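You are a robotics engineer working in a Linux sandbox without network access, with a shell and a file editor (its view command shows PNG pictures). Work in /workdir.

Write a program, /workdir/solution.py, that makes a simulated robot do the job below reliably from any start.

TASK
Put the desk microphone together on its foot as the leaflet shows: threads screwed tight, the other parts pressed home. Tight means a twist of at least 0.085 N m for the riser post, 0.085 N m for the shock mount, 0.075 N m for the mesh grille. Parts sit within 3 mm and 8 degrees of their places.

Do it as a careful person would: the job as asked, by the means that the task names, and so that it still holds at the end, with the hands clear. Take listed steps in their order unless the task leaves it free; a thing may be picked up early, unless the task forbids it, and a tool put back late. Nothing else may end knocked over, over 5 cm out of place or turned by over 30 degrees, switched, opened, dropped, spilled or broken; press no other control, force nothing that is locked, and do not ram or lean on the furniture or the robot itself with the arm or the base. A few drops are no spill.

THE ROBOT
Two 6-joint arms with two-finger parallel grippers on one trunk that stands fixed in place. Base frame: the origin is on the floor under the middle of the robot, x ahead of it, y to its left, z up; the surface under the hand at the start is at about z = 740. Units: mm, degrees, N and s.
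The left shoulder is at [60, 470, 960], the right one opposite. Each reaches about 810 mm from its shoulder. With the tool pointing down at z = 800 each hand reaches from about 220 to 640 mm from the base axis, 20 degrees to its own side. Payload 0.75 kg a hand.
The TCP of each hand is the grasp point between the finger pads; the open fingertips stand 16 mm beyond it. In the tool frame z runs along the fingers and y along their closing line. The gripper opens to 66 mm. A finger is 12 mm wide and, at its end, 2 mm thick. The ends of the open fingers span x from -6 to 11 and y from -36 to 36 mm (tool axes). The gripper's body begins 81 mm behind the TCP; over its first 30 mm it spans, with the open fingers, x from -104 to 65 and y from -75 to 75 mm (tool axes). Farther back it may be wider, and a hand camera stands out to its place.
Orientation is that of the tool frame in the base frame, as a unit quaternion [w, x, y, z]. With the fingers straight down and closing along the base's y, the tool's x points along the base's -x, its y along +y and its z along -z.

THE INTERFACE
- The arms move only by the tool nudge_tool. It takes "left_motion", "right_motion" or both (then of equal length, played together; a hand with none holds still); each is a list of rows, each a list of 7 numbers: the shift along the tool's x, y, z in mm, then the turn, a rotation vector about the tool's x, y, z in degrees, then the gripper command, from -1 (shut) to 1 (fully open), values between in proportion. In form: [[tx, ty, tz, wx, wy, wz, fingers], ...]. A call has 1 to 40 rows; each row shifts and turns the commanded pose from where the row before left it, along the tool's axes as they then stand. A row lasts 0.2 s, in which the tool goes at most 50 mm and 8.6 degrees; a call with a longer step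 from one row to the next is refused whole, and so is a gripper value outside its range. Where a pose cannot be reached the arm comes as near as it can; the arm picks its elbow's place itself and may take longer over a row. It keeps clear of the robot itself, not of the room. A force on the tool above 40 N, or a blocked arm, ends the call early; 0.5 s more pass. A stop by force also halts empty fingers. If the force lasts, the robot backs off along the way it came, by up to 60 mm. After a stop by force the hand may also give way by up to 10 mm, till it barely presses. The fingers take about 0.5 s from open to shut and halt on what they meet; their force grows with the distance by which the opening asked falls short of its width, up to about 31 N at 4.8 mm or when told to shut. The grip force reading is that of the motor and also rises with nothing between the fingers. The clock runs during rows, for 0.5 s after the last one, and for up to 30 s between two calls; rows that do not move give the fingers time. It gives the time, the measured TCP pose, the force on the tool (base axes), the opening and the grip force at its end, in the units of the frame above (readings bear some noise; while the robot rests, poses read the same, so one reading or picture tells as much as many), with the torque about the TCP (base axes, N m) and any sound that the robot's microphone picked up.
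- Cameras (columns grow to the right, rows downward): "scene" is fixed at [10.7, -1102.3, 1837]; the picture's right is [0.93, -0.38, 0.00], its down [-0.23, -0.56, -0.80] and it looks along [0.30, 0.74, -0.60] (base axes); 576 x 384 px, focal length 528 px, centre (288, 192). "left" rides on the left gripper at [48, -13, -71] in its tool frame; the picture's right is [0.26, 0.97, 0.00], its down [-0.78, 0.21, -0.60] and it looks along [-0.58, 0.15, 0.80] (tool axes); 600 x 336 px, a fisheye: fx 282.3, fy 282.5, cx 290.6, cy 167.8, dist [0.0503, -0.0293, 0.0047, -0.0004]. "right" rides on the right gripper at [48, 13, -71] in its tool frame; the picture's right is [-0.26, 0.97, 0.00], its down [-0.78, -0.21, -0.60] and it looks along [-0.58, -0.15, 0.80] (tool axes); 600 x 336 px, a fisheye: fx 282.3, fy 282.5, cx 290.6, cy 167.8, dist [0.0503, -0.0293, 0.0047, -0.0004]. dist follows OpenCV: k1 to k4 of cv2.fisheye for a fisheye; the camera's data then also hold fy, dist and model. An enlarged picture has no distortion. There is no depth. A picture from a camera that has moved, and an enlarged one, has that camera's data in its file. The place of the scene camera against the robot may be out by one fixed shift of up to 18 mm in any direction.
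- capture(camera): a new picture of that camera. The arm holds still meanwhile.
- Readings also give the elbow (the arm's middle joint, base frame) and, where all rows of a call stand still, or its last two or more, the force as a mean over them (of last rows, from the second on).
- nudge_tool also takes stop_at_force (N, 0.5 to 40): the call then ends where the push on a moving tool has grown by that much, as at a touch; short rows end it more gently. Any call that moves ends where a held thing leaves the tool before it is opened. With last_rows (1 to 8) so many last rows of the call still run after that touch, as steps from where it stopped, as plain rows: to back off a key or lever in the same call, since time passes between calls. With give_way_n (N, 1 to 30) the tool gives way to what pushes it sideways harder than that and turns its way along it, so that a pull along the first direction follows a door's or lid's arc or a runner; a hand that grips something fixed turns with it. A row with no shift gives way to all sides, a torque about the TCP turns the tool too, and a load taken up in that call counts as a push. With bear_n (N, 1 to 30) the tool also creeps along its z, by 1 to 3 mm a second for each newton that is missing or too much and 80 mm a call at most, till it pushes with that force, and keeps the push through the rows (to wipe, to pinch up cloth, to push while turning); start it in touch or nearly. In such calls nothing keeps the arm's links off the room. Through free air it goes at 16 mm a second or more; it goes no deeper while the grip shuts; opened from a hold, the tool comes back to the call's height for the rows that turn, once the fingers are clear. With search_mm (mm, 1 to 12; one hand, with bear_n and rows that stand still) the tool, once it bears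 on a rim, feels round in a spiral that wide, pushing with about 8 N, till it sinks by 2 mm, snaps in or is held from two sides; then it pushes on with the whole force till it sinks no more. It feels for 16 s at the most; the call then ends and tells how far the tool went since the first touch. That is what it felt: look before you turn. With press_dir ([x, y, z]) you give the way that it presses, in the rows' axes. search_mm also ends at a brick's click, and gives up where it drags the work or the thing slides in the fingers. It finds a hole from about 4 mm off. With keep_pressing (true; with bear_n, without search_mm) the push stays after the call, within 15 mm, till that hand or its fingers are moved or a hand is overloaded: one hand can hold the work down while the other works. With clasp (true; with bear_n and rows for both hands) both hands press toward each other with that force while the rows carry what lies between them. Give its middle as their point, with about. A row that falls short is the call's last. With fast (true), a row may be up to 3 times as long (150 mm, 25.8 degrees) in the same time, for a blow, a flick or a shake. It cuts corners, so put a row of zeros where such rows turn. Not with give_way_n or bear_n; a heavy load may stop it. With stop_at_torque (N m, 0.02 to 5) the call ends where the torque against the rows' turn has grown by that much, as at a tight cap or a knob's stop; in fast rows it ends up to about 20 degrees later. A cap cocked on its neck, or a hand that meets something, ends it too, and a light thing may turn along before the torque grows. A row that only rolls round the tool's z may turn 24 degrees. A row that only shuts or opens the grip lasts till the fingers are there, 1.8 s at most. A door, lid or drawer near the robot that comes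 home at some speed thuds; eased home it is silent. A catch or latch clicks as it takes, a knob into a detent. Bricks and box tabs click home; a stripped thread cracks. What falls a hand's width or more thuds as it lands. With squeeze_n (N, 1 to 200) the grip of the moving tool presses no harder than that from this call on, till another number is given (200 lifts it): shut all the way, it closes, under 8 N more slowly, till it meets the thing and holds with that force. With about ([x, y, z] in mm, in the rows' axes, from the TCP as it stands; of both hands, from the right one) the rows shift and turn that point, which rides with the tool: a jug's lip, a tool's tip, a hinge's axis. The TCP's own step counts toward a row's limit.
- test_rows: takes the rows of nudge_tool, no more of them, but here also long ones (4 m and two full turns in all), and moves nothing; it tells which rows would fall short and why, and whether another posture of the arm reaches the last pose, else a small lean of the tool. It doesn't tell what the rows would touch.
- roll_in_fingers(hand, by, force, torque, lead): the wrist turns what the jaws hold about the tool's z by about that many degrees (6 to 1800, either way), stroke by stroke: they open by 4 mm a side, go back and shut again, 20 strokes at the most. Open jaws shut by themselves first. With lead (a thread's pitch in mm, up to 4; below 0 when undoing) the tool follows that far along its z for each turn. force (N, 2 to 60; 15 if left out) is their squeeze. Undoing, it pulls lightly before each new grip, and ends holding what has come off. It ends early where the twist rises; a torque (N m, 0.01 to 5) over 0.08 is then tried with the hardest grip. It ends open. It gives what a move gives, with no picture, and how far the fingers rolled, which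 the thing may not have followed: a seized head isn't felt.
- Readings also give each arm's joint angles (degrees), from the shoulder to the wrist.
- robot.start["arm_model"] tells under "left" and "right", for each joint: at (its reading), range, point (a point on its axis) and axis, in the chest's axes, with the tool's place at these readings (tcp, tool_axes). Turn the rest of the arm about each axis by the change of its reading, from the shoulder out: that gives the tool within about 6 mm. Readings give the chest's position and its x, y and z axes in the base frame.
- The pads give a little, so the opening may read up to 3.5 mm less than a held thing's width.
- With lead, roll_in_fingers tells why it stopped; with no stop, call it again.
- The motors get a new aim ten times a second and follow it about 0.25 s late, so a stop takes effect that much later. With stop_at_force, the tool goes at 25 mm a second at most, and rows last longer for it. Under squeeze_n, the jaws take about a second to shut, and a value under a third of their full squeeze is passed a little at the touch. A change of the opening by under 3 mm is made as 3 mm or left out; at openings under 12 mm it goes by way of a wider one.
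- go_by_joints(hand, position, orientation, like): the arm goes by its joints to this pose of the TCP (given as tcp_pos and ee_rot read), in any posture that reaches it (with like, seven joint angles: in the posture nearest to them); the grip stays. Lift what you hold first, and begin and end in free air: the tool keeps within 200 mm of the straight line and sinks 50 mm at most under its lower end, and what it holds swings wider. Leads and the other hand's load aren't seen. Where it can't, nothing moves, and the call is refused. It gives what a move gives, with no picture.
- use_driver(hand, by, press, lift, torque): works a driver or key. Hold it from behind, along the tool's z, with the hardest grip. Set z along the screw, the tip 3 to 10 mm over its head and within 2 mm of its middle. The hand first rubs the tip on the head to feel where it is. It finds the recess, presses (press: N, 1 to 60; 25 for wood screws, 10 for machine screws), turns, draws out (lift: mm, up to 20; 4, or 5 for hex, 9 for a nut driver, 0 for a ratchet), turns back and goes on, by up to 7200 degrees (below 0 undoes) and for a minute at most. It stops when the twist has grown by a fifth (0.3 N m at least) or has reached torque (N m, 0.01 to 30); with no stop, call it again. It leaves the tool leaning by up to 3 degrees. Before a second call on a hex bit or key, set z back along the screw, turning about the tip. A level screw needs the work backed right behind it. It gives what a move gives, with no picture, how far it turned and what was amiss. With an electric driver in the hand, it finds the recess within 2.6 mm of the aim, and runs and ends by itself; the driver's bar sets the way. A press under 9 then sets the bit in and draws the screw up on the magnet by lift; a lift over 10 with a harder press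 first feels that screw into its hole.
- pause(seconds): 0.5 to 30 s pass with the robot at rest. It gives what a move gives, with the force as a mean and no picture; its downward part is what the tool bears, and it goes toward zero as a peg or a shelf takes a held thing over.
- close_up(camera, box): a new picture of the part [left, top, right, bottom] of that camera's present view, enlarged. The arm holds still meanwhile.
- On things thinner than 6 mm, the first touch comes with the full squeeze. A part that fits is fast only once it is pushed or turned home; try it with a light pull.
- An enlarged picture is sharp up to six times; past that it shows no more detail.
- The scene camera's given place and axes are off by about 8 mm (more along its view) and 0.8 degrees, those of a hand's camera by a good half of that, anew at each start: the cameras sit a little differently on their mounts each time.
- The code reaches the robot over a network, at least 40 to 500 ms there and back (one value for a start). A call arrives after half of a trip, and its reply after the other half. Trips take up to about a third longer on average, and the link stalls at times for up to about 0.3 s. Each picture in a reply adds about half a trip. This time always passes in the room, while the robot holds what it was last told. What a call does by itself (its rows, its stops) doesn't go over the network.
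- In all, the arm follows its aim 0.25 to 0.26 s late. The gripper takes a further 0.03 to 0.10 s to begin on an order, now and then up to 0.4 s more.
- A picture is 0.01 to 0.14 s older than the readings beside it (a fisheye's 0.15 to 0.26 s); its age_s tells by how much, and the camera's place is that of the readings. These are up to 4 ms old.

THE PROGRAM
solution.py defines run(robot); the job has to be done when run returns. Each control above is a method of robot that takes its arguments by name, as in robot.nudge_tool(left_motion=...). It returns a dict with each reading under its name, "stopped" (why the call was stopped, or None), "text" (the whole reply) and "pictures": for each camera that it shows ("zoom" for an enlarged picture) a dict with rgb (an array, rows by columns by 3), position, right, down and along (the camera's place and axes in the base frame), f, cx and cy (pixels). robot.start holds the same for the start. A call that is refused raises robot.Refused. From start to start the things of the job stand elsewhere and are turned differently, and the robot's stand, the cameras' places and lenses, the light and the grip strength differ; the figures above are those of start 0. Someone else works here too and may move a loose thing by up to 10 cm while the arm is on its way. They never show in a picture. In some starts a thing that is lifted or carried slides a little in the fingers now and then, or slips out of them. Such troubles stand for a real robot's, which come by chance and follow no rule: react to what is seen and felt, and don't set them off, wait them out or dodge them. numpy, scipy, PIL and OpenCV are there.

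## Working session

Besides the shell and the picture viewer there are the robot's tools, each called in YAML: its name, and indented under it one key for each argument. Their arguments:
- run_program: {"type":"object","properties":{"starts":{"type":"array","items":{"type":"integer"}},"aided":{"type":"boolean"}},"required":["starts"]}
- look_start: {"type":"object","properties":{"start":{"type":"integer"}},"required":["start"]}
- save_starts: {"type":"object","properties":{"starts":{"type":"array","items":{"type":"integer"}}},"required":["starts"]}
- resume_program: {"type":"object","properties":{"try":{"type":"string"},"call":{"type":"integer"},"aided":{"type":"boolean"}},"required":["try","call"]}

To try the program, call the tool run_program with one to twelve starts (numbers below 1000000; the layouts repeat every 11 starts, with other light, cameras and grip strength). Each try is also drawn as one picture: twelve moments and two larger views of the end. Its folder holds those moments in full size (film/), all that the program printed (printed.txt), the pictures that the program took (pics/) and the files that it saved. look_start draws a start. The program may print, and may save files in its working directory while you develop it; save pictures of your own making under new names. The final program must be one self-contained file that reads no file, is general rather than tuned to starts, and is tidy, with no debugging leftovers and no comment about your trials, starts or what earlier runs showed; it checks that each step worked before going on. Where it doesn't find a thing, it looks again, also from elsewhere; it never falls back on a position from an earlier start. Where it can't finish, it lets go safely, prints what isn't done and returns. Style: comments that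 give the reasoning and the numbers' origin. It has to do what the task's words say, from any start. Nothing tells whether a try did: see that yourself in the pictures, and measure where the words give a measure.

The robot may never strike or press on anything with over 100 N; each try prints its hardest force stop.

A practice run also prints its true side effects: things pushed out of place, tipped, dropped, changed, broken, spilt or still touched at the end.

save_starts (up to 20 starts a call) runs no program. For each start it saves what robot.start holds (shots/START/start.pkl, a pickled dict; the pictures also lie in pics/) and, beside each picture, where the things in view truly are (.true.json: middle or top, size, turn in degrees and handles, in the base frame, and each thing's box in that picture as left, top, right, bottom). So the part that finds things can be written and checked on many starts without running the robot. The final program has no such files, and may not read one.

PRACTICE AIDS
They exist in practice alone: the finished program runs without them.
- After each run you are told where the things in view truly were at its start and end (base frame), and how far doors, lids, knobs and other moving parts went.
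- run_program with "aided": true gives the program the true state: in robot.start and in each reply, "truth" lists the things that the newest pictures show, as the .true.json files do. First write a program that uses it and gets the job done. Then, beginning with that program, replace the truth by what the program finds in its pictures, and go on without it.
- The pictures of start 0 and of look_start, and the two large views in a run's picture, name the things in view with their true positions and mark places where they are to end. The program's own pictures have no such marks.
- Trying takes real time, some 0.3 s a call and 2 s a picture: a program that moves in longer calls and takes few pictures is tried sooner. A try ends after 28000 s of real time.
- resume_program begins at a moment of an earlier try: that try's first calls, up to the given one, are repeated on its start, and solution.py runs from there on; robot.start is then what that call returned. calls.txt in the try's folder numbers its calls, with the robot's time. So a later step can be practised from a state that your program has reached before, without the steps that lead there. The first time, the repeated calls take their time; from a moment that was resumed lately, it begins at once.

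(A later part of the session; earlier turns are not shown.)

```bash
cd /workdir; wc -l src/*.py; cat build.sh; cat src/j_job.py
```

```text
    91 src/a_head.py
   302 src/b_arm.py
   271 src/c_board.py
   163 src/d_shapes.py
    64 src/e_fit.py
    69 src/f_parts.py
   201 src/g_search.py
   307 src/h_plan.py
   188 src/i_eyes.py
   544 src/j_job.py
  2200 total
#!/bin/bash
# build.sh dev-files...
cd /workdir; for f in src/*.py "$@"; do cat $f; echo; echo; done > solution.py; python3 -m py_compile solution.py
# ---------------------------------------------------------------------------------------------
# Handling the parts
# ---------------------------------------------------------------------------------------------

class Hands(Eyes):
    """Takes parts, and puts them down where and how they are easier to take."""

    hold = None                        # the hold in which the working hand has its part

    def reach_for(self, name, plan):
        """Goes to a planned grasp with open fingers, and corrects it by a last look on the way."""
        bench, arm, hold = self.bench, plan.arm, plan.hold
        self.use(arm)
        self.hold, arm.opening = hold, hold.opening
        say("take", name, arm.side, plan.q, round(plan.cost, 1), hold.point)  #D
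        bench.travel(arm, arm.posture(backed(plan.pose, APPROACH)))
        place = lambda: bench.poses[name][0] + bench.poses[name][1] @ hold.point
        planned = place()
        self.confirm(name, [self.look(name, planned, min(SHAPES[name].radius + 15, 55))])
        goal = shifted(plan.pose, place() - planned)
        arm.move(backed(goal, 25), step=10)
        arm.settle(backed(goal, 25), within=1.2)
        arm.move(goal, step=5, free=False)
        say("  at", goal[0] - arm.pose[0], arm.force)  #D
        if norm(goal[0] - arm.pose[0]) > 8:
            raise Trouble(f"the fingers don't get round the {name}")

    def shut(self, name, squeeze=200):
        arm = self.arm
        if name == "foam":
            # Half a newton flattens it by 3.5 mm, and any flatter it won't go over the grille. As it yields
            # the robot is apt to stop, taking it for lost; that ends once the fingers have opened to it.
            for flattened in (7, 7, 3.5, 3.5, 3.5):
                try:
                    arm.grip(self.hold.width - flattened, squeeze_n=200)
                except Trouble:
                    say("  yield stop", flattened, arm.width)  #D
                    arm.relax()
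            return
        width = arm.grip(0, squeeze_n=squeeze)
        say("  width", width)  #D
        if not -5 < width - self.hold.width < 3:      # the pads give by 3.5 mm
            raise Trouble(f"the fingers shut to {width} mm on the {name}")

    def close_on(self, name, plan):
        """Grasps a part, and returns its pose in the tool frame."""
        self.reach_for(name, plan)
        self.shut(name)
        plan.arm.events = ""
        # Shutting has centred the part and turned it square to the closing line.
        p, R = compose(inverse(plan.arm.pose), self.bench.poses[name])
        square = swing(R[:, 2], R[:, 2] * [1, 0, 1]) @ R
        return (p + R @ plan.hold.point) * [1, 0, 1] - square @ plan.hold.point, square

    def take(self, name, plan):
        arm = plan.arm
        arm.held = name, self.close_on(name, plan)
        del self.bench.poses[name]
        arm.move(shifted(arm.pose, 38 * UP), step=6, free=False)

    def let_go(self):
        """Opens the fingers and draws the hand back."""
        arm = self.arm
        if arm.held:
            self.bench.poses[arm.held[0]], arm.held = compose(arm.pose, arm.held[1]), None
        arm.grip(self.hold.opening, squeeze_n=200)
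        arm.move(backed(arm.pose, APPROACH - 8), step=8)

    def bring_over(self, poses, height):
        """Carries the held part to a height above the best of some poses, and looks how it lies in the
        fingers by then. Returns the tool's pose that puts it there, and whether the look worked."""
        arm = self.arm
        for first in (True, False):
            # A part never lies in the fingers quite as planned; that may use up some of the arm's margin.
            plan = next((plan for least in (0.5, -2.5)
                         for plan in placings(self.bench, arm, *arm.held, self.hold, poses(arm.held[1]), least)), None)
            above = plan and arm.posture(shifted(plan.pose, height * UP))
            if above is None:
                raise Trouble(f"the {arm.held[0]} can't be brought to its place as it is held")
            self.bench.travel(arm, above)
            if first:
                seen = self.look_in_hand(self.hold.point)
        return plan.pose, seen

    def put(self, poses):
        arm = self.arm
        goal, _ = self.bring_over(poses, 35)
        arm.move(shifted(goal, 8 * UP), step=8)
        arm.settle(shifted(goal, 8 * UP), arm.held[1][0], within=2)
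        for height in (2, -1):
            arm.move(shifted(goal, height * UP), step=2.5, free=False)
            if arm.force[2] > 12:      # more than the joints' friction makes
                break
        say("put", arm.held[0], arm.q, goal[0] - arm.pose[0], arm.force)  #D
        self.let_go()

    def places(self, arm, name, upright, anyhow=False):
        """What gives the poses in which to put down a part, from how it is held."""
        spots = free_spots(self.bench, arm, name, self.chance)
        return lambda held: standing(spots) if upright else lying(self.bench, arm, name, held, spots, anyhow)

    def draw_near(self, name, plan):
        """At the very end of the reach just the fingertips get round a part, which is no hold to carry
        it by. It is drawn nearer along the table first. Tells whether that was needed and could be done."""
        bench, arm = self.bench, plan.arm
        held = compose(inverse(plan.pose), bench.poses[name])
        toward = (arm.shoulder - plan.pose[0]) * [1, 1, 0]
        if norm(toward) < 660 or (held[0] + held[1] @ plan.hold.point)[2] < 9:
            return False
        for aside in (0, 25, -25):
            way = 65 * about_z(aside) @ unit(toward)
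            path = arm.line(shifted(plan.pose, way + 6 * UP), step=8, start=arm.posture(shifted(plan.pose, 6 * UP)))
            if path and all(bench.room(arm, q, plan.hold.opening, (name, held), but=[name]) > 3.5 for q in path):
                held = self.close_on(name, plan)
                try:
                    arm.move(shifted(arm.pose, way), step=5, free=False)
                    say("  drawn", arm.q, arm.force, arm.width, truth(self, name))  #D
                    arm.relax()
                finally:
                    bench.poses[name] = compose(arm.pose, held)
                self.let_go()
                return True
        return False

    def nudge(self, name):
        """Pushes a part out of a corner in which the fingers can't get round it."""
        bench, opening = self.bench, 6
        arm, start, end = next(nudges(bench, self.arms, name, opening, self.chance), (None,) * 3)
        if arm is None:
            raise Trouble(f"there is no way to take the {name}")
        say("nudge", name, arm.side, start[0], end[0] - start[0], start[1][:, 2])  #D
        self.use(arm)
        self.hold, arm.opening = None, opening
        bench.travel(arm, arm.posture(backed(start, APPROACH)))
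        arm.move(backed(start, 25), step=10)
        arm.settle(backed(start, 25), within=1.2)
        arm.move(start, step=5, free=False)
        arm.move(end, step=3, free=False)
        bench.poses[name] = shifted(bench.poses[name], 0.8 * (end[0] - start[0]))
        arm.move(backed(end, APPROACH), step=8)

    def shift(self, name):
        """Stands a part up within easy reach. Where no grasp allows that, lays it so that one will."""
        bench = self.bench
        options = [(True, (0, 15, 30, 42, 48, 52, 55, 58, 62))] if SHAPES[name].round else []
        arms = self.arms if SHAPES[name].round else [self.nearest_arm(bench.middle(name))]
        for upright, slants in options + [(False, range(40, 141, 10))]:
            places = {arm: self.places(arm, name, upright) for arm in arms}
            for plan in itertools.islice(grasps(bench, arms, name, slants, HOLDS[name], self.chance, deepest=-2), 40):
                if SHAPES[name].round and self.draw_near(name, plan):
                    return
                held = compose(inverse(plan.pose), bench.poses[name])
                if any(placings(bench, plan.arm, name, held, plan.hold, places[plan.arm](held))):
                    self.take(name, plan)
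                    return self.put(places[plan.arm])
        self.nudge(name)

    def slide_foot(self, spin):
        """Slides the foot by its socket as far toward its home as one grasp allows; it is too heavy to
        lift. Tells whether there was such a grasp."""
        bench = self.bench
        plans = itertools.islice(grasps(bench, self.arms, "foot", (0, 15, 30, 45, 55), HOLDS["foot"], self.chance), 24)
        ways = [(plan.cost + max(map(awkwardness, path)) - done, plan, path) for plan in plans for done, path in slides(bench, plan, spin)]
        for _, plan, path in sorted(ways, key=lambda way: way[0]):
            arm = plan.arm
            if all(bench.room(arm, q, plan.hold.opening, but=["foot"]) > 3 for q in path):
                held = self.close_on("foot", plan)
                try:
                    arm.follow(path, free=False, push=6 * unit((HOME - bench.poses["foot"][0]) * [1, 1, 0]))
                    say("  slid", len(path), arm.forward(path[-1])[0] - arm.pose[0], path[-1] - arm.q, arm.force, arm.width)  #D
                    arm.relax()
                finally:
                    bench.poses["foot"] = compose(arm.pose, held)
                self.let_go()
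                return True
        return False

    def off_seat(self, name):
        """Where a part, held or not, is from its seat."""
        arm = self.arm
        return (compose(arm.pose, arm.held[1]) if arm.held else self.bench.poses[name])[0] - self.bench.seat(name)[0]

    def leave_on_stack(self, name):
        """From now on the part counts as on the microphone, whatever the fingers do."""
        bench = self.bench
        bench.poses[name] = shifted(bench.seat(name), np.clip(self.off_seat(name)[2], 0, JOINTS[name].entry) * UP)
        bench.restack(bench.stack + [name])
        self.arm.held = None

    def lift(self, height):
        """Lifts the held part as far as the arm can; tells whether it came free."""
        arm = self.arm
        goals = [shifted(arm.pose, share * height * UP) for share in (1, 0.6, 0.3)]
        try:
            arm.move(next(filter(arm.line, goals), arm.pose), step=5, free=False)
        except Trouble:
            if "force" not in arm.events:
                raise
            return False
        return True

    def recover(self):
        """After a setback: puts down what is still held, and brings the hand into free air."""
        arm, bench = self.arm, self.bench
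        arm.relax()
        if bench is None:
            return
        if arm.held:
            name = arm.held[0]
            dropped, arm.events = arm.width < 3 or "left the tool" in arm.events, ""
            if name == "foam":      # neither tells of so light a hold
                dropped = not self.look_in_hand(self.hold.point)
            if not dropped and self.lift(50):
                self.look_in_hand(self.hold.point)
                for upright in (SHAPES[name].round, False):
                    places = self.places(arm, name, upright, anyhow=True)
                    if any(placings(bench, arm, *arm.held, self.hold, places(arm.held[1]))):
                        return self.put(places)
                raise Trouble(f"there is no place for the {name}")
            # A part that is dropped, or caught, is looked for below the hand first.
            if name == list(JOINTS)[len(bench.stack)] and norm(self.off_seat(name)[:2]) < 15:
                self.leave_on_stack(name)
            else:
                p = arm.pose[0] * [1, 1, 0]
                bench.poses[name], arm.held = (p + bench.ground(p) * UP, np.eye(3)), None
        if self.hold and arm.opening < self.hold.opening:
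            arm.grip(self.hold.opening, squeeze_n=200)
        if bench.room(arm, arm.q, arm.width) < 20:
            for away in (backed(arm.pose, 50), backed(arm.pose, 25), shifted(arm.pose, 30 * UP)):
                if arm.line(away):
                    arm.move(away, step=8)
                    break


# ---------------------------------------------------------------------------------------------
# Putting the microphone together
# ---------------------------------------------------------------------------------------------

TIGHT = 0.11                       # N m: the 0.085 asked for, and a margin for the reading's noise
FIRM = 33.0                        # N as read: push fits take up to 30, and the robot stops at 40
FINGERTIPS = {"body": 20, "capsule": 8, "foam": 10}      # openings at which both tips bear on a part's top
MAX_SETBACKS = 8                   # for one part


class Job(Hands):
    def __init__(self, robot):
        super().__init__(robot)
        self.fitted = []
        self.felt = set()                  # parts that were felt to be tight, or heard to snap home

    def seats(self, name):
        p, R = self.bench.seat(name)
        return standing([p]) if SHAPES[name].round else [(0, (p, frame(UP, side * R[:, 1]))) for side in (1, -1)]

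    def bring_foot(self, name):
        """Clears the way, and slides the foot home with its socket toward the arm that will bring the
        filter: that hand comes from outside, slanted, and has to pass the robot's platform, which it
        can from 40 to 90 degrees aside. Tightening turns the foot some 10 degrees clockwise."""
        bench = self.bench
        bare = not bench.stack
        for _ in range(8):
            self.study("foot")
            if "filter" in bench.stack:
                return
            p, R = bench.poses["foot"]
            spin = (10 * bare - 62 * self.nearest_arm(bench.middle("filter")).sign - bearing(R[:, 1]) + 180) % 360 - 180
            if norm(p - HOME) < (20 if bare else 30) and abs(spin) < (14 if bare else 22 if name == "filter" else 180):
                return
            blocks = lambda other: other != "foot" and bench.in_the_way(bench.middle(other), min(SHAPES[other].radius, 40))
            for other in list(filter(blocks, bench.poses)):
                self.study(other)
                if blocks(other):
                    self.shift(other)
            if not self.slide_foot(spin):
                break
        if norm(bench.poses["foot"][0] - HOME) > 120:      # nearer than that, one hand at least can still work on it
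            raise Trouble("the foot doesn't get to its place")

    def fitting_grasp(self, name):
        """A grasp in which a part can be put on and fastened, or None."""
        slants = (0,) if SHAPES[name].round else (54, 58, 62, 66)
        for plan in itertools.islice(grasps(self.bench, self.arms, name, slants, HOLDS[name][:1], self.chance), 20):
            held = compose(inverse(plan.pose), self.bench.poses[name])
            if any(placings(self.bench, plan.arm, name, held, plan.hold, self.seats(name))):
                return plan

    def fetch(self, name):
        for _ in range(6):
            self.study(name)
            plan = self.fitting_grasp(name)
            if plan:
                return self.take(name, plan)
            self.shift(name)
        raise Trouble(f"the {name} can't be brought to lie well")

    def line_up(self, name):
        """Brings the held part right over what takes it. Returns the tool's pose with the part at its seat."""
        bench, arm, (seat, entry) = self.bench, self.arm, JOINTS[name]
        top = bench.shapes["foot"].height - seat[2] if SHAPES[name].round else entry
        goal, seen = self.bring_over(lambda held: self.seats(name), top + 18)
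        if not seen or SHAPES[name].round and angle_between(goal[1][:, 2], -UP) > 14:
            raise Trouble(f"the {name} doesn't lie in the fingers as it should")
        # The target is measured in nearly the posture of the fitting, so that the arm's errors cancel,
        # and past the held part and the fingers: from both sides, and from a little behind.
        views = []
        for x, y in (-10, 55), (-10, -55), (-15, 0):
            for share in (1, 0.5):
                q = arm.posture(shifted(goal, (top + 28) * UP + goal[1] @ [x, y, 0] * share))
                if q is not None and bench.room(arm, q, arm.width, arm.held) > 8:
                    bench.travel(arm, q)
                    views.append(self.look("foot", bench.seat(name)[0] + (top - 18) * UP, 45))
                    break
        self.confirm("foot", views, doubt=(4, 4, 0.8, 0.3, 0.3, 2))
        bottom = arm.held[1][0]
        goal = shifted(goal, bench.seat(name)[0] - goal[0] - goal[1] @ bottom)
        for height in sorted({top + 14, top + 4, entry + 4}, reverse=True):
            arm.move(shifted(goal, height * UP), step=5)
            if height < top + 14:
                miss = arm.settle(shifted(goal, height * UP), bottom, within=0.8)
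                say("  hover", height, miss, arm.q)  #D
        return goal

    def sunk(self, name, by):
        """Whether the held part has gone so far into what takes it. The hand alone doesn't tell: it
        also sinks if the part gives way in the fingers, or slips off to one side."""
        seen = self.look_in_hand(self.hold.point)
        status(self, "  sunk?", name)  #D
        off = self.off_seat(name)
        return seen and -3 < off[2] < JOINTS[name].entry - by and norm(off[:2]) < 6

    def insert(self, name):
        """Sets the held part on what takes it, so far that it stays there."""
        arm, entry = self.arm, JOINTS[name].entry
        for _ in range(3):
            goal = self.line_up(name)
            save_state(self, "hover_" + name, goal=goal)  #D
            arm.move(shifted(goal, (entry - (16 if name == "foam" else 9)) * UP), step=2, free=False)
            status(self, "  down", name)  #D
            if name == "foam" or self.sunk(name, 4):      # the grille's dome guides the foam; heights are known to 2 mm
                break
            arm.feel_for_hole()
            status(self, "  searched", name)  #D
            # The grille can't fall off the capsule, and turning makes it drop into its thread.
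            if self.sunk(name, -3 if name == "grille" else 2.2) or not self.lift(24):
                break      # what holds it so firmly that it can't be lifted has taken it
        else:
            raise Trouble(f"the {name} doesn't go on")
        self.leave_on_stack(name)

    def push(self, name, way, hardest):
        """Pushes straight down, harder each time that the hand stops, till the part snaps home,
        the hand has gone all the way, or the push is as hard as it may be."""
        arm = self.arm
        p, R = arm.pose
        force = 4
        while "snap" not in arm.events and force < hardest + 14:      # the arm yields more than its aim allows for
            gone = p[2] - arm.pose[0][2]
            try:
                arm.move((p - (gone + np.clip(way - gone, 3, 10)) * UP, R), step=2, free=False, push=-force * UP, rest=2)
            except Trouble:
                break
            status(self, f"  press {force} {way - p[2] + arm.pose[0][2]:.1f}", name)  #D
            if arm.force[2] > hardest - 3 or p[2] - arm.pose[0][2] > way + 6:
                break
            force += 5 * (p[2] - arm.pose[0][2] - gone < 2.5)
        arm.relax()
        if "snap" in arm.events:
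            self.felt.add(name)

    def press(self, name):
        """Presses the held part home. One that the fingertips can reach on top is not forced in the
        grip, where it may be cocked."""
        if name != "foam":      # its grip is too light for a push
            self.push(name, self.off_seat(name)[2], 24 if name in FINGERTIPS else FIRM)
        self.let_go()

    def press_on_top(self, name):
        """Presses a part home with the fingertips, which leaves it free to right itself."""
        bench, opening = self.bench, FINGERTIPS[name]
        tips = lambda side: hold_pose(bench.poses[name][0] + SHAPES[name].height * UP, 0, side, 0, FINGER[0, 0])
        ways = [(awkwardness(q) + self.chance(), arm, tips(side)) for arm in self.arms for side in ROUND
                for q in [arm.posture(backed(tips(side), 30), spare=8)] if q is not None and arm.posture(tips(side)) is not None]
        if not ways:
            raise Trouble(f"the top of the {name} is out of reach")
        _, arm, goal = min(ways, key=lambda way: way[0])
        self.use(arm)
        self.hold, arm.opening, arm.events = None, opening, ""
        bench.travel(arm, arm.posture(backed(goal, 30)))
        self.confirm(name, [self.look(name, goal[0] - 25 * UP, 45)], doubt=(3, 3, 1.5, 1, 1, 1))
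        goal = shifted(goal, bench.poses[name][0] + SHAPES[name].height * UP - goal[0] - goal[1] @ (PAD + FINGER[0, 0] * UP))
        arm.move(backed(goal, 6), step=6)
        arm.settle(backed(goal, 6), PAD + FINGER[0, 0] * UP)
        self.push(name, 6 + self.off_seat(name)[2], FIRM)
        arm.move(backed(goal, 30), step=8)

    def over(self, name):
        """The tool's pose straight over a part on the stack, with the fingers round it."""
        R = frame(-UP, self.arm.pose[1][:, 1])
        return self.bench.poses[name][0] + self.hold.point - R @ (PAD + 4 * UP), R

    def stroke(self, name, degrees):
        """Turns a threaded part in a new grip. Returns the twist that it is left with."""
        arm, hold, bench = self.arm, self.hold, self.bench
        if arm.aim_guessed:
            arm.relax()
        arm.twist(PAD, -degrees / 2 - arm.sign * arm.q[5])
        self.confirm(name, [self.look(name, arm.pose[0] + 15 * arm.pose[1][:, 2], 45)], doubt=(2, 2, 1.5, 1, 1, 1))
        bench.poses["foot"] = shifted(bench.poses["foot"], self.off_seat(name) * [1, 1, 0])      # each stroke drags it a little
        arm.settle(self.over(name), PAD)
        point = arm.pose[1].T @ (bench.poses[name][0] - arm.pose[0]) * [1, 0, 0]
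        self.shut(name, THREADS[name] if degrees > 0 else 200)
        arm.wait(2)
        held = compose(inverse(arm.pose), bench.poses[name])
        q0 = arm.q[5]  #D
        try:
            arm.twist(point, degrees, push=5, lead=PITCH, stop_at_torque=0.1 if degrees > 0 else 1)
            stopped = False
        except Trouble:
            stopped = True
        bench.poses[name] = compose(arm.pose, held)[0], bench.poses["foot"][1]
        status(self, f"  stroke {abs(arm.q[5] - q0):.0f} {stopped} {point[0]:.1f}", name)  #D
        if not stopped:
            arm.grip(hold.opening, squeeze_n=200)
            return 0.0
        # The stop lets the wrist spring back, so a plain short turn follows. What the torque
        # reading drops by as the fingers open is the twist that the part was left with.
        arm.twist(point, 18, push=5)
        arm.wait(3)
        twisted = arm.torque
        arm.grip(hold.opening, squeeze_n=200)
        arm.wait(2)
        say("  twist", round(arm.torque - twisted, 3), truth(self, name))  #D
        return arm.torque - twisted

    def screw(self, name):
        """Turns the part in strokes till it twists the wrist back."""
        arm = self.arm
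        arm.relax()
        arm.grip(self.hold.opening, squeeze_n=200)
        if angle_between(arm.pose[1][:, 2], -UP) > 5:      # the part had swung in the fingers
            arm.move(self.over(name), step=5)
        for _ in range(10):
            if self.stroke(name, 270) > TIGHT:
                if self.off_seat(name)[2] < 3:
                    self.felt.add(name)
                    return self.let_go()
                self.stroke(name, -270)      # tight but high: the thread has started askew
        raise Trouble(f"the {name} doesn't get tight")

    def fasten_again(self, name):
        if name in FINGERTIPS:
            return self.press_on_top(name)
        plan = self.fitting_grasp(name)
        if plan is None:
            raise Trouble(f"the {name} can't be taken again")
        if name in THREADS:
            self.reach_for(name, plan)
            self.screw(name)
        else:
            self.close_on(name, plan)
            self.press(name)

    def sits(self, name):
        """Looks from two sides whether the part on the stack is at its seat."""
        bench, shape = self.bench, SHAPES[name]
        views = self.views(name, bench.seat(name)[0] + 20 * UP, 190, 65, slope=58)
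        for doubt in (6, 2):
            foot, _ = fit_pose(bench.shapes["foot"], bench.poses["foot"], views, (doubt, doubt, 1, 0.3, 0.3, 2))
            bench.poses["foot"] = foot
        seat, R = bench.seat(name)
        fits = [fit_pose(shape, (seat + rise * UP, R), views, (2, 2, 4, 3, 3, 3)) for rise in range(0, int(JOINTS[name].entry) + 1, 4)]
        if name == "foam":      # it may be stuck askew, half way down
            fits += [fit_pose(shape, (seat + 17 * UP, about_z(side) @ about_y(lean)), views, (3, 3, 4, 6, 6, 6))
                     for side in range(0, 360, 45) for lean in (15, 28)]
        pose, support = max(fits, key=lambda fit: fit[1])
        # The bare stack has edges that mimic the next part's, but not its colours: a part that is there has
        # a likeness of 0.85 and more, one that isn't 0.3 or so. Nothing mimics the filter, whose hoop is out of view.
        clues = [view.clues for view in views]
        like = likeness_at(shape, pose, clues, [clue.usable for clue in clues]) if shape.round else 1.0
        say("check", name, round(support, 2), pose[0] - seat, round(angle_between(pose[1][:, 2], R[:, 2]), 1), "foot", foot[0], truth(self, name), truth(self, "foot"), round(like, 2))  #D
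        if support < CONVINCING or like < 0.6:
            if self.setbacks:      # the foot has just been found anew, so it is the part that has gone
                bench.restack(bench.stack[:-1])
                self.felt.discard(name)
                bench.poses[name] = foot[0] + 80 * X, np.eye(3)
            raise Trouble(f"the {name} is not to be seen on the microphone")
        bench.poses[name] = pose if name in FINGERTIPS else (pose[0], R)
        # The task allows 3 mm and 8 degrees. Sideways a part has no play, so that only tells a wrong fit.
        miss = pose[0] - seat
        return abs(miss[2]) < 2.4 and norm(miss[:2]) < 4 and angle_between(pose[1][:, 2], R[:, 2]) < 7

    def fit(self, name):
        bench = self.bench
        if name in bench.stack:
            bench.poses.pop(name, None)      # it goes where the foot goes
        if self.setbacks in (3, 6):      # by now one part may have been taken for another
            self.find_loose_parts(self.overview())
        if self.setbacks or not bench.stack or name == "filter":
            self.bring_foot(name)
        save_state(self, "begin_" + name)  #D
        if name not in bench.stack:
            self.fetch(name)
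            self.insert(name)
            self.screw(name) if name in THREADS else self.press(name)
        # A snap may go unheard, so a part that has had two firm pushes more is judged by sight alone.
        for pushes in range(3):
            if self.sits(name) and (name in self.felt or pushes == 2):
                del bench.poses[name]
                return self.fitted.append(name)
            if pushes < 2:
                self.fasten_again(name)
        raise Trouble(f"the {name} is not home")

    def persist(self, step, *arguments):
        """Tries a step till it works; after each setback the hand is first brought to safety."""
        for self.setbacks in range(MAX_SETBACKS + 1):
            try:
                if self.setbacks:
                    self.recover()
                return step(*arguments)
            except (Trouble, self.robot.Refused) as trouble:
                print(f"Setback: {trouble}.")
                say("TROUBLE", trouble)  #D
        raise Trouble("too many setbacks")

    def park(self):
        if self.bench:
            self.bench.travel(self.arm, PARKED)

    def assemble(self):
        for name in JOINTS:
            self.persist(self.fit, name)


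def run(robot):
    job = Job(robot)
    with contextlib.suppress(Trouble):
        job.persist(job.set_up)
        job.assemble()
    with contextlib.suppress(Trouble):
        job.persist(job.recover)
        job.persist(job.park)
    missing = [name for name in JOINTS if name not in job.fitted]
    print(f"Not done: {', '.join(missing)}." if missing else "The microphone is put together.")
```

```bash
cd /workdir; cat src/a_head.py src/b_arm.py
```

```text
"""Puts the desk microphone together on its foot.

Units are mm, degrees, N and s. Poses are (position, rotation matrix) in the base frame.
"""
import collections
import contextlib
import copy
import functools
import itertools

import cv2
import numpy as np
from scipy import ndimage
from scipy.optimize import least_squares
from scipy.spatial.transform import Rotation

X, Y, UP = np.eye(3)
TOOL_DOWN = np.diag([-1.0, 1.0, -1.0])
TABLE_Z = 740.0                    # given; the calibration ties the hands to it through the board


class Trouble(Exception):
    """A step did not work out; it may be tried again after a new look."""


def norm(v):
    return np.linalg.norm(v, axis=-1)


def unit(v):
    v = np.asarray(v, float)
    return v / np.maximum(norm(v), 1e-9)[..., None]


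def turn(vector):
    """Rotation matrix of a rotation vector in degrees."""
    x, y, z = np.radians(vector)
    a = np.sqrt(x * x + y * y + z * z) + 1e-12
    K = np.array([[0, -z, y], [z, 0, -x], [-y, x, 0]]) / a
    return np.eye(3) + np.sin(a) * K + (1 - np.cos(a)) * K @ K


def turn_of(R):
    return np.degrees(Rotation.from_matrix(R).as_rotvec())


def about_y(degrees):
    c, s = np.cos(np.radians(degrees)), np.sin(np.radians(degrees))
    return np.array([[c, 0, s], [0, 1, 0], [-s, 0, c]])


def about_z(degrees):
    c, s = np.cos(np.radians(degrees)), np.sin(np.radians(degrees))
    return np.array([[c, -s, 0], [s, c, 0], [0, 0, 1]])


def angle_between(a, b):
    return np.degrees(np.arccos(np.clip(unit(a) @ unit(b), -1, 1)))


def bearing(v):
    return np.degrees(np.arctan2(v[1], v[0]))


def swing(a, b):
    """The shortest rotation that takes direction a to direction b."""
    axis = np.cross(a, b)
    if norm(axis) < 1e-9:
        axis = np.cross(a, X if abs(a[0]) < 0.9 else Y)
    return turn(unit(axis) * angle_between(a, b))


def frame(z, y):
    """Axes with this z and with y as near to the given one as may be."""
    z = unit(z)
    y = unit(y - z * (y @ z))
    return np.stack([np.cross(y, z), y, z], 1)


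def compose(a, b):
    return a[0] + a[1] @ b[0], a[1] @ b[1]


def inverse(a):
    return -a[1].T @ a[0], a[1].T


def shifted(pose, by):
    return pose[0] + by, pose[1]


# ---------------------------------------------------------------------------------------------
# The arms
# ---------------------------------------------------------------------------------------------

# Link lengths and joint ranges as robot.start["arm_model"] gives them, less its idle third joint.
UPPER_ARM = np.array([59.55, 0.0, 300.0])
FOREARM, HAND = 300.0, 199.7
# The wrist is kept bent one way: then each pose has one posture, and no path makes the wrist flip.
JOINT_LOW = np.array([-175.0, -104, 2, -175, 4, -175])
JOINT_HIGH = np.array([175.0, 70, 178, 175, 120, 175])
STRAIGHT_ELBOW = 11.2              # the elbow's reading with the arm at full stretch

# How the soft joints behave, measured on this kind of arm: a joint moves only once its aim is
# FRICTION degrees ahead, and it yields by GIVE degrees for each N m that weight or a push puts on it.
FRICTION = np.array([0.17, 1.12, 0.22, 0.12, 0.2, 0.25])
GIVE = np.array([0.15, 0.16, 0.09, 0.9, 0.7, 0.9])
LINK_WEIGHTS = np.array([9.3, 3.8, 4.8, 8.3])      # N: upper arm, forearm, wrist, gripper

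OPEN = 66.0                        # widest opening of the fingers

# A finger, measured with the other hand's camera: at each z of the tool, its span in x, and how
# far its inner and outer faces lie outside the pad.
FINGER = np.array([(16, -3, 9, 0, 2), (0, -7, 13, 0, 9), (-20, -14, 17, 0, 17), (-40, -21, 24, 0, 24),
                   (-58, -27, 35, 6, 28), (-80, -22, 24, 8, 28)], float)


def fingers(opening, grown=0.0):
    """Points on the edges of the two fingers in the tool frame, closer together toward the tips."""
    z = np.array([16, 12, 8, 4, 0, -5, -10, -16, -23, -31, -40, -49, -58, -69, -80.0])
    low, high, inner, outer = (np.interp(-z, -FINGER[:, 0], column) for column in FINGER[:, 1:].T)
    one = np.array([np.stack([x, opening / 2 + y, z + grown * (z == 16)], 1)
                    for x in (low - grown, (low + high) / 2, high + grown) for y in (inner - grown, outer + grown)])
    return one, one * [1, -1, 1]


class Arm:
    """One arm, moved in true coordinates: its readings are corrected by calibrated offsets,
    and its aims lead the wanted path by the joints' sag and friction."""

    def __init__(self, robot, side):
        self.robot, self.side = robot, side
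        self.sign = 1 if side == "right" else -1
        model = robot.start["arm_model"][side]
        self.shoulder = np.add(model["point"][1], np.round(robot.start["chest position"]))
        self.offset = np.zeros(6)          # true joint angles less their readings
        self.shift = np.zeros(3)           # true shoulder less the given one
        picture = robot.start["pictures"][side]
        self.given_mount = compose(inverse(self.forward(np.delete(model["at"], 2), given=True)),
                                   camera_pose(picture))
        self.mount = self.given_mount      # the camera in the tool frame
        self.lean = np.zeros(6)            # which way each joint last strained against its friction
        self.trim = np.zeros(6)            # what the model of sag and friction leaves unexplained
        self.held = None                   # name of the part in the fingers, and its pose in the tool frame
        self.opening = OPEN
        self.aim = None                    # the commanded pose
        self.aim_guessed = False
        self.events = ""                   # sounds and stops since this was last cleared
        self.take(robot.start)

    def chain(self, q, given=False):
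        """Tool pose, and a point on and the direction of each joint's axis."""
        s = self.sign
        shoulder = self.shoulder if given else self.shoulder + self.shift
        waist = about_z(s * q[0])
        upper = waist @ about_y(q[1])
        elbow = shoulder + upper @ UPPER_ARM
        fore = upper @ about_y(q[2])
        wrist = elbow + FOREARM * fore[:, 2]
        rolled = fore @ about_z(s * q[3])
        R = rolled @ about_y(q[4]) @ about_z(s * q[5])
        points = np.array([shoulder, shoulder, elbow, wrist, wrist, wrist])
        axes = np.array([s * UP, waist[:, 1], waist[:, 1], s * fore[:, 2], rolled[:, 1], s * R[:, 2]])
        return (wrist + HAND * R[:, 2], R), points, axes

    def forward(self, q, given=False):
        return self.chain(q, given)[0]

    def jacobian(self, q, point=(0, 0, 0)):
        """Shift of a point of the tool (mm) and turn of the tool (degrees) per degree of each joint."""
        (p, R), points, axes = self.chain(q)
        return np.vstack([np.radians(np.cross(axes, p + R @ point - points)).T, axes.T])

    def posture(self, pose, spare=4.0):
        """The true joint angles, elbow up, that reach a pose clear of the joints' ends, or None."""
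        p, R = pose
        wrist = p - HAND * R[:, 2] - self.shoulder - self.shift
        a, d = norm(UPPER_ARM), norm(wrist)
        if not 150 < d < a + FOREARM - 2.5:      # the last 2.5 mm of stretch take 10 degrees of elbow
            return None
        heading = bearing(wrist)
        slope = np.degrees(np.arctan2(norm(wrist[:2]), wrist[2]))
        upper = slope - np.degrees(np.arccos((a * a + d * d - FOREARM ** 2) / (2 * a * d)))
        fore = slope + np.degrees(np.arccos((FOREARM ** 2 + d * d - a * a) / (2 * FOREARM * d)))
        M = (about_z(heading) @ about_y(fore)).T @ R
        q = np.array([self.sign * heading, upper - STRAIGHT_ELBOW, fore - upper + STRAIGHT_ELBOW,
                      self.sign * bearing(M[:, 2]), np.degrees(np.arccos(np.clip(M[2, 2], -1, 1))),
                      self.sign * bearing([-M[2, 0], M[2, 1]])])
        spare = spare * np.array([1, 0.15, 1, 1, 0.6, 1])      # the far parts need all of the shoulder's range
        return q if np.all((q - self.offset > JOINT_LOW + spare) & (q - self.offset < JOINT_HIGH - spare)) else None

    def read_joints(self, q, pose):
        """Joint readings are rounded to 0.1 degrees; the pose read with them sharpens them."""
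        p, R = self.forward(q, given=True)
        weight = np.r_[[1 / 0.06] * 3, [1 / 0.05] * 3]
        A = np.vstack([self.jacobian(q) * weight[:, None], np.eye(6) / 0.05])
        b = np.r_[np.r_[pose[0] - p, turn_of(pose[1] @ R.T)] * weight, np.zeros(6)]
        return q + np.linalg.lstsq(A, b, rcond=None)[0]

    def take(self, reply):
        """Keeps the readings of a reply."""
        get = lambda name: reply[f"{self.side}_{name}"]
        w, x, y, z = get("ee_rot")
        pose = np.array(get("tcp_pos")), Rotation.from_quat([x, y, z, w]).as_matrix()
        self.reading = self.read_joints(np.delete(get("joint angles"), 2), pose)
        self.force = np.array(reply.get(f"{self.side}_mean force", get("force")))
        self.torque = pose[1][:, 2] @ get("ft_torque")      # about the tool's z
        self.width = get("gripper_width")
        self.events += f"{reply.get('heard') or ''} {reply.get('stopped') or ''} "
        return reply

    @property
    def q(self):
        return self.reading + self.offset

    @property
    def pose(self):
        return self.forward(self.q)

    @property
    def grip_command(self):
        return 2 * self.opening / OPEN - 1

    def aim_for(self, q, push=(0, 0, 0)):
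        """The commanded pose that brings the joints to q, or holds them there pushing with a force."""
        (p, R), points, axes = self.chain(q)
        shoulder, elbow, wrist = points[1:4]
        places = np.array([0.3 * shoulder + 0.7 * elbow, 0.65 * elbow + 0.35 * wrist,
                           0.13 * elbow + 0.87 * wrist, wrist + R @ [-12, 0, 73], p])
        forces = np.vstack([LINK_WEIGHTS[:, None] * UP, push])
        torque = [axes[j] @ np.cross(places[first:] - points[j], forces[first:]).sum(0) / 1000
                  for j, first in enumerate((0, 0, 1, 2, 3, 3))]
        aim = q - self.offset + GIVE * torque + FRICTION * self.lean + self.trim
        aim[2] = max(aim[2], STRAIGHT_ELBOW + 4)
        return self.forward(aim, given=True)

    def send(self, aims, **options):
        """Plays commanded poses, one a row, and more rows where a step would be too long."""
        rows = []
        for p, R in aims:
            spin = turn_of(self.aim[1].T @ R)
            n = int(max(norm(p - self.aim[0]) / 48, norm(spin) / 8.4)) + 1
            for k in range(n):
                axes = self.aim[1] @ turn(spin * k / n)
                rows.append([float(v) for v in (*axes.T @ (p - self.aim[0]) / n, *spin / n, self.grip_command)])
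            self.aim = p, R
        for first in range(0, len(rows), 40):
            reply = self.take(self.robot.nudge_tool(**{f"{self.side}_motion": rows[first:first + 40]}, **options))
            if reply["stopped"] or "out of reach" in reply["text"]:
                self.lose_aim()
                raise Trouble(f"the {self.side} arm was stopped: {reply['stopped'] or 'out of reach'}")
        return reply

    def lose_aim(self):
        """After a stop or a built-in motion the robot aims to hold the arm where it stands. That aim is
        known to a degree or two, which will do nearby but would grow to centimetres along a long way."""
        self.lean, self.trim = np.zeros(6), np.zeros(6)
        self.aim, self.aim_guessed = self.aim_for(self.q), True

    def follow(self, path, free=True, rest=1, push=(0, 0, 0)):
        """Follows true joint angles, one set a row. In free air what is missed at the end trims
        later aims; in touch with something it must not, or the push would build up."""
        aims, last = [], self.q
        for i, q in enumerate(path):
            lean = np.where(np.abs(q - last) > 0.035, np.sign(q - last), self.lean)
            if i == 0 and np.any(lean != self.lean):
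                self.lean = lean                  # a row of its own takes up the friction
                aims.append(self.aim_for(last, push))
            self.lean = lean
            self.trim *= np.exp(-np.abs(q - last) / 20)      # a trim holds only nearby
            aims.append(self.aim_for(q, push))
            last = q
        reply = self.send(aims + aims[-1:] * rest)
        if free:
            self.trim = np.clip(self.trim + 0.6 * (last - self.q), -1.5, 1.5)      # the rest is chance
        return reply

    def along(self, poses, q):
        """Joint angles that lead on from q through some poses, as far as they can be followed."""
        path = [q]
        for pose in poses:
            q = self.posture(pose)
            if q is None or np.abs(q - path[-1]).max() > 20:
                break
            path.append(q)
        return path[1:]

    def line(self, goal, step=20.0, start=None):
        """Joint angles along a straight line to a pose, or None where it can't be followed."""
        q = self.q if start is None else start
        p, R = self.forward(q)
        spin = turn_of(R.T @ goal[1])
        n = int(max(norm(goal[0] - p) / step, norm(spin) / 6)) + 1
        path = self.along([(p + k * (goal[0] - p), R @ turn(k * spin)) for k in np.arange(1, n + 1) / n], q)
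        return path if len(path) == n else None

    def move(self, goal, step=20.0, **options):
        path = self.line(goal, step)
        if path is None:
            raise Trouble(f"the {self.side} arm can't go straight to {goal[0].round()}")
        return self.follow(path, **options)

    def settle(self, goal, point=(0, 0, 0), within=1.0, tries=8):
        """Brings a point of the tool to where it would be at the goal, level more exactly than in
        height. Elbow and wrist move in jerks of 1 to 3 mm, so it takes some tries to land near."""
        wanted = self.posture(goal)
        for _ in range(tries):
            p, R = self.pose
            miss = goal[0] + goal[1] @ point - p - R @ point
            if wanted is None or norm(miss[:2]) < within and abs(miss[2]) < 2 * within and norm(turn_of(goal[1] @ R.T)) < 1.5:
                break
            step = wanted - self.q
            step[np.abs(step) < [0, 0.15, 0, 0.5, 0.5, 0.7]] = 0      # near enough, if the others make up for it
            J = self.jacobian(self.q, point)[:2]
            step[[0, 2]] += np.linalg.solve(J[:, [0, 2]].T @ J[:, [0, 2]] + np.eye(2), J[:, [0, 2]].T @ (miss[:2] - J @ step))
            self.follow([self.q + step])
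        p, R = self.pose
        return goal[0] + goal[1] @ point - p - R @ point

    def jump(self, q):
        """Goes by the joints through free air, which also fixes the commanded pose anew."""
        self.lean, self.trim = np.sign(np.round(q - self.q)), np.zeros(6)
        p, R = self.aim_for(q)
        x, y, z, w = Rotation.from_matrix(R).as_quat()
        try:
            reply = self.robot.go_by_joints(hand=self.side, position=p.tolist(),
                                            orientation=[float(v) for v in (w, x, y, z)],
                                            like=np.insert(q - self.offset, 2, 0).tolist())
        except self.robot.Refused as refusal:
            raise Trouble(f"the {self.side} arm can't change its posture: {refusal}")
        self.aim, self.aim_guessed = (p, R), False
        if self.take(reply)["stopped"]:
            self.lose_aim()
            raise Trouble(f"the {self.side} arm was stopped: {reply['stopped']}")

    def relax(self):
        """Takes the strain out of the arm, so that it doesn't spring when the fingers let go."""
        try:
            self.jump(self.q)
        except Trouble:
            self.send([self.aim_for(self.q)])

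    def twist(self, point, degrees, push=0.0, lead=0.0, **options):
        """Turns the tool about the line along its z through a point of it, sinking by a thread's lead.
        The last joint turns it; the first, fourth and fifth keep that line where it is."""
        start, (p, R) = self.q, self.pose
        fixed = p + R @ point
        self.lean, self.trim = np.zeros(6), np.zeros(6)
        aims = []
        for done in np.linspace(0, degrees, int(abs(degrees) / 8.3) + 2):
            q = start + self.sign * done * np.eye(6)[5]
            p, R = self.forward(q)
            J = self.jacobian(q, point)[:, [0, 3, 4]]
            A = np.vstack([J[:2], J[3:5], 0.3 * np.eye(3)])
            q[[0, 3, 4]] += np.linalg.lstsq(A, np.r_[(fixed - p - R @ point)[:2], np.zeros(5)], rcond=None)[0]
            aims.append(shifted(self.aim_for(q, -push * UP), -lead * done / 360 * UP))
        if norm(aims[0][0] - self.aim[0]) > 1:      # a call of its own, or taking up the push reads as a torque
            self.send(aims[:1])
        self.send(aims[1:], **options)

    def feel_for_hole(self):
        """Lets the robot rub the held part round on a rim till it sinks."""
        down = [float(v) for v in self.pose[1].T @ -UP]
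        self.take(self.robot.nudge_tool(**{f"{self.side}_motion": [[0, 0, 0, 0, 0, 0, self.grip_command]] * 3},
                                        bear_n=8, search_mm=4, press_dir=down))
        self.lose_aim()
        self.relax()

    def wait(self, rows=2):
        return self.send([self.aim] * rows)

    def grip(self, opening, **options):
        self.opening = float(np.clip(opening, 0, OPEN))
        self.send([self.aim] * 3, **options)
        return self.width

    def look(self, at=None, radius=60.0):
        """An enlarged picture, of what lies within a radius of a point or else of the view's middle."""
        box = [132, 0, 468, 336]
        if at is not None:
            lens = self.robot.start["pictures"][self.side]
            p, R = compose(self.pose, self.mount)
            ray = R.T @ (at - p)
            off_axis = np.radians(angle_between(ray, UP))      # near enough the fisheye's image height
            middle = [lens["cx"], lens["cy"]] + lens["f"] * off_axis * unit(ray[:2])
            half = np.clip(lens["f"] * np.arctan(radius / norm(ray)), 45, 168)
            u, v = np.clip(middle, half, [600 - half, 336 - half])
            box = [int(u - half), int(v - half), int(u + half), int(v + half)]
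        picture = self.robot.close_up(camera=self.side, box=box)["pictures"]["zoom"]
        self.reading = self.read_joints(self.reading, compose(camera_pose(picture), inverse(self.given_mount)))
        return View(picture, compose(self.pose, self.mount), self)
```

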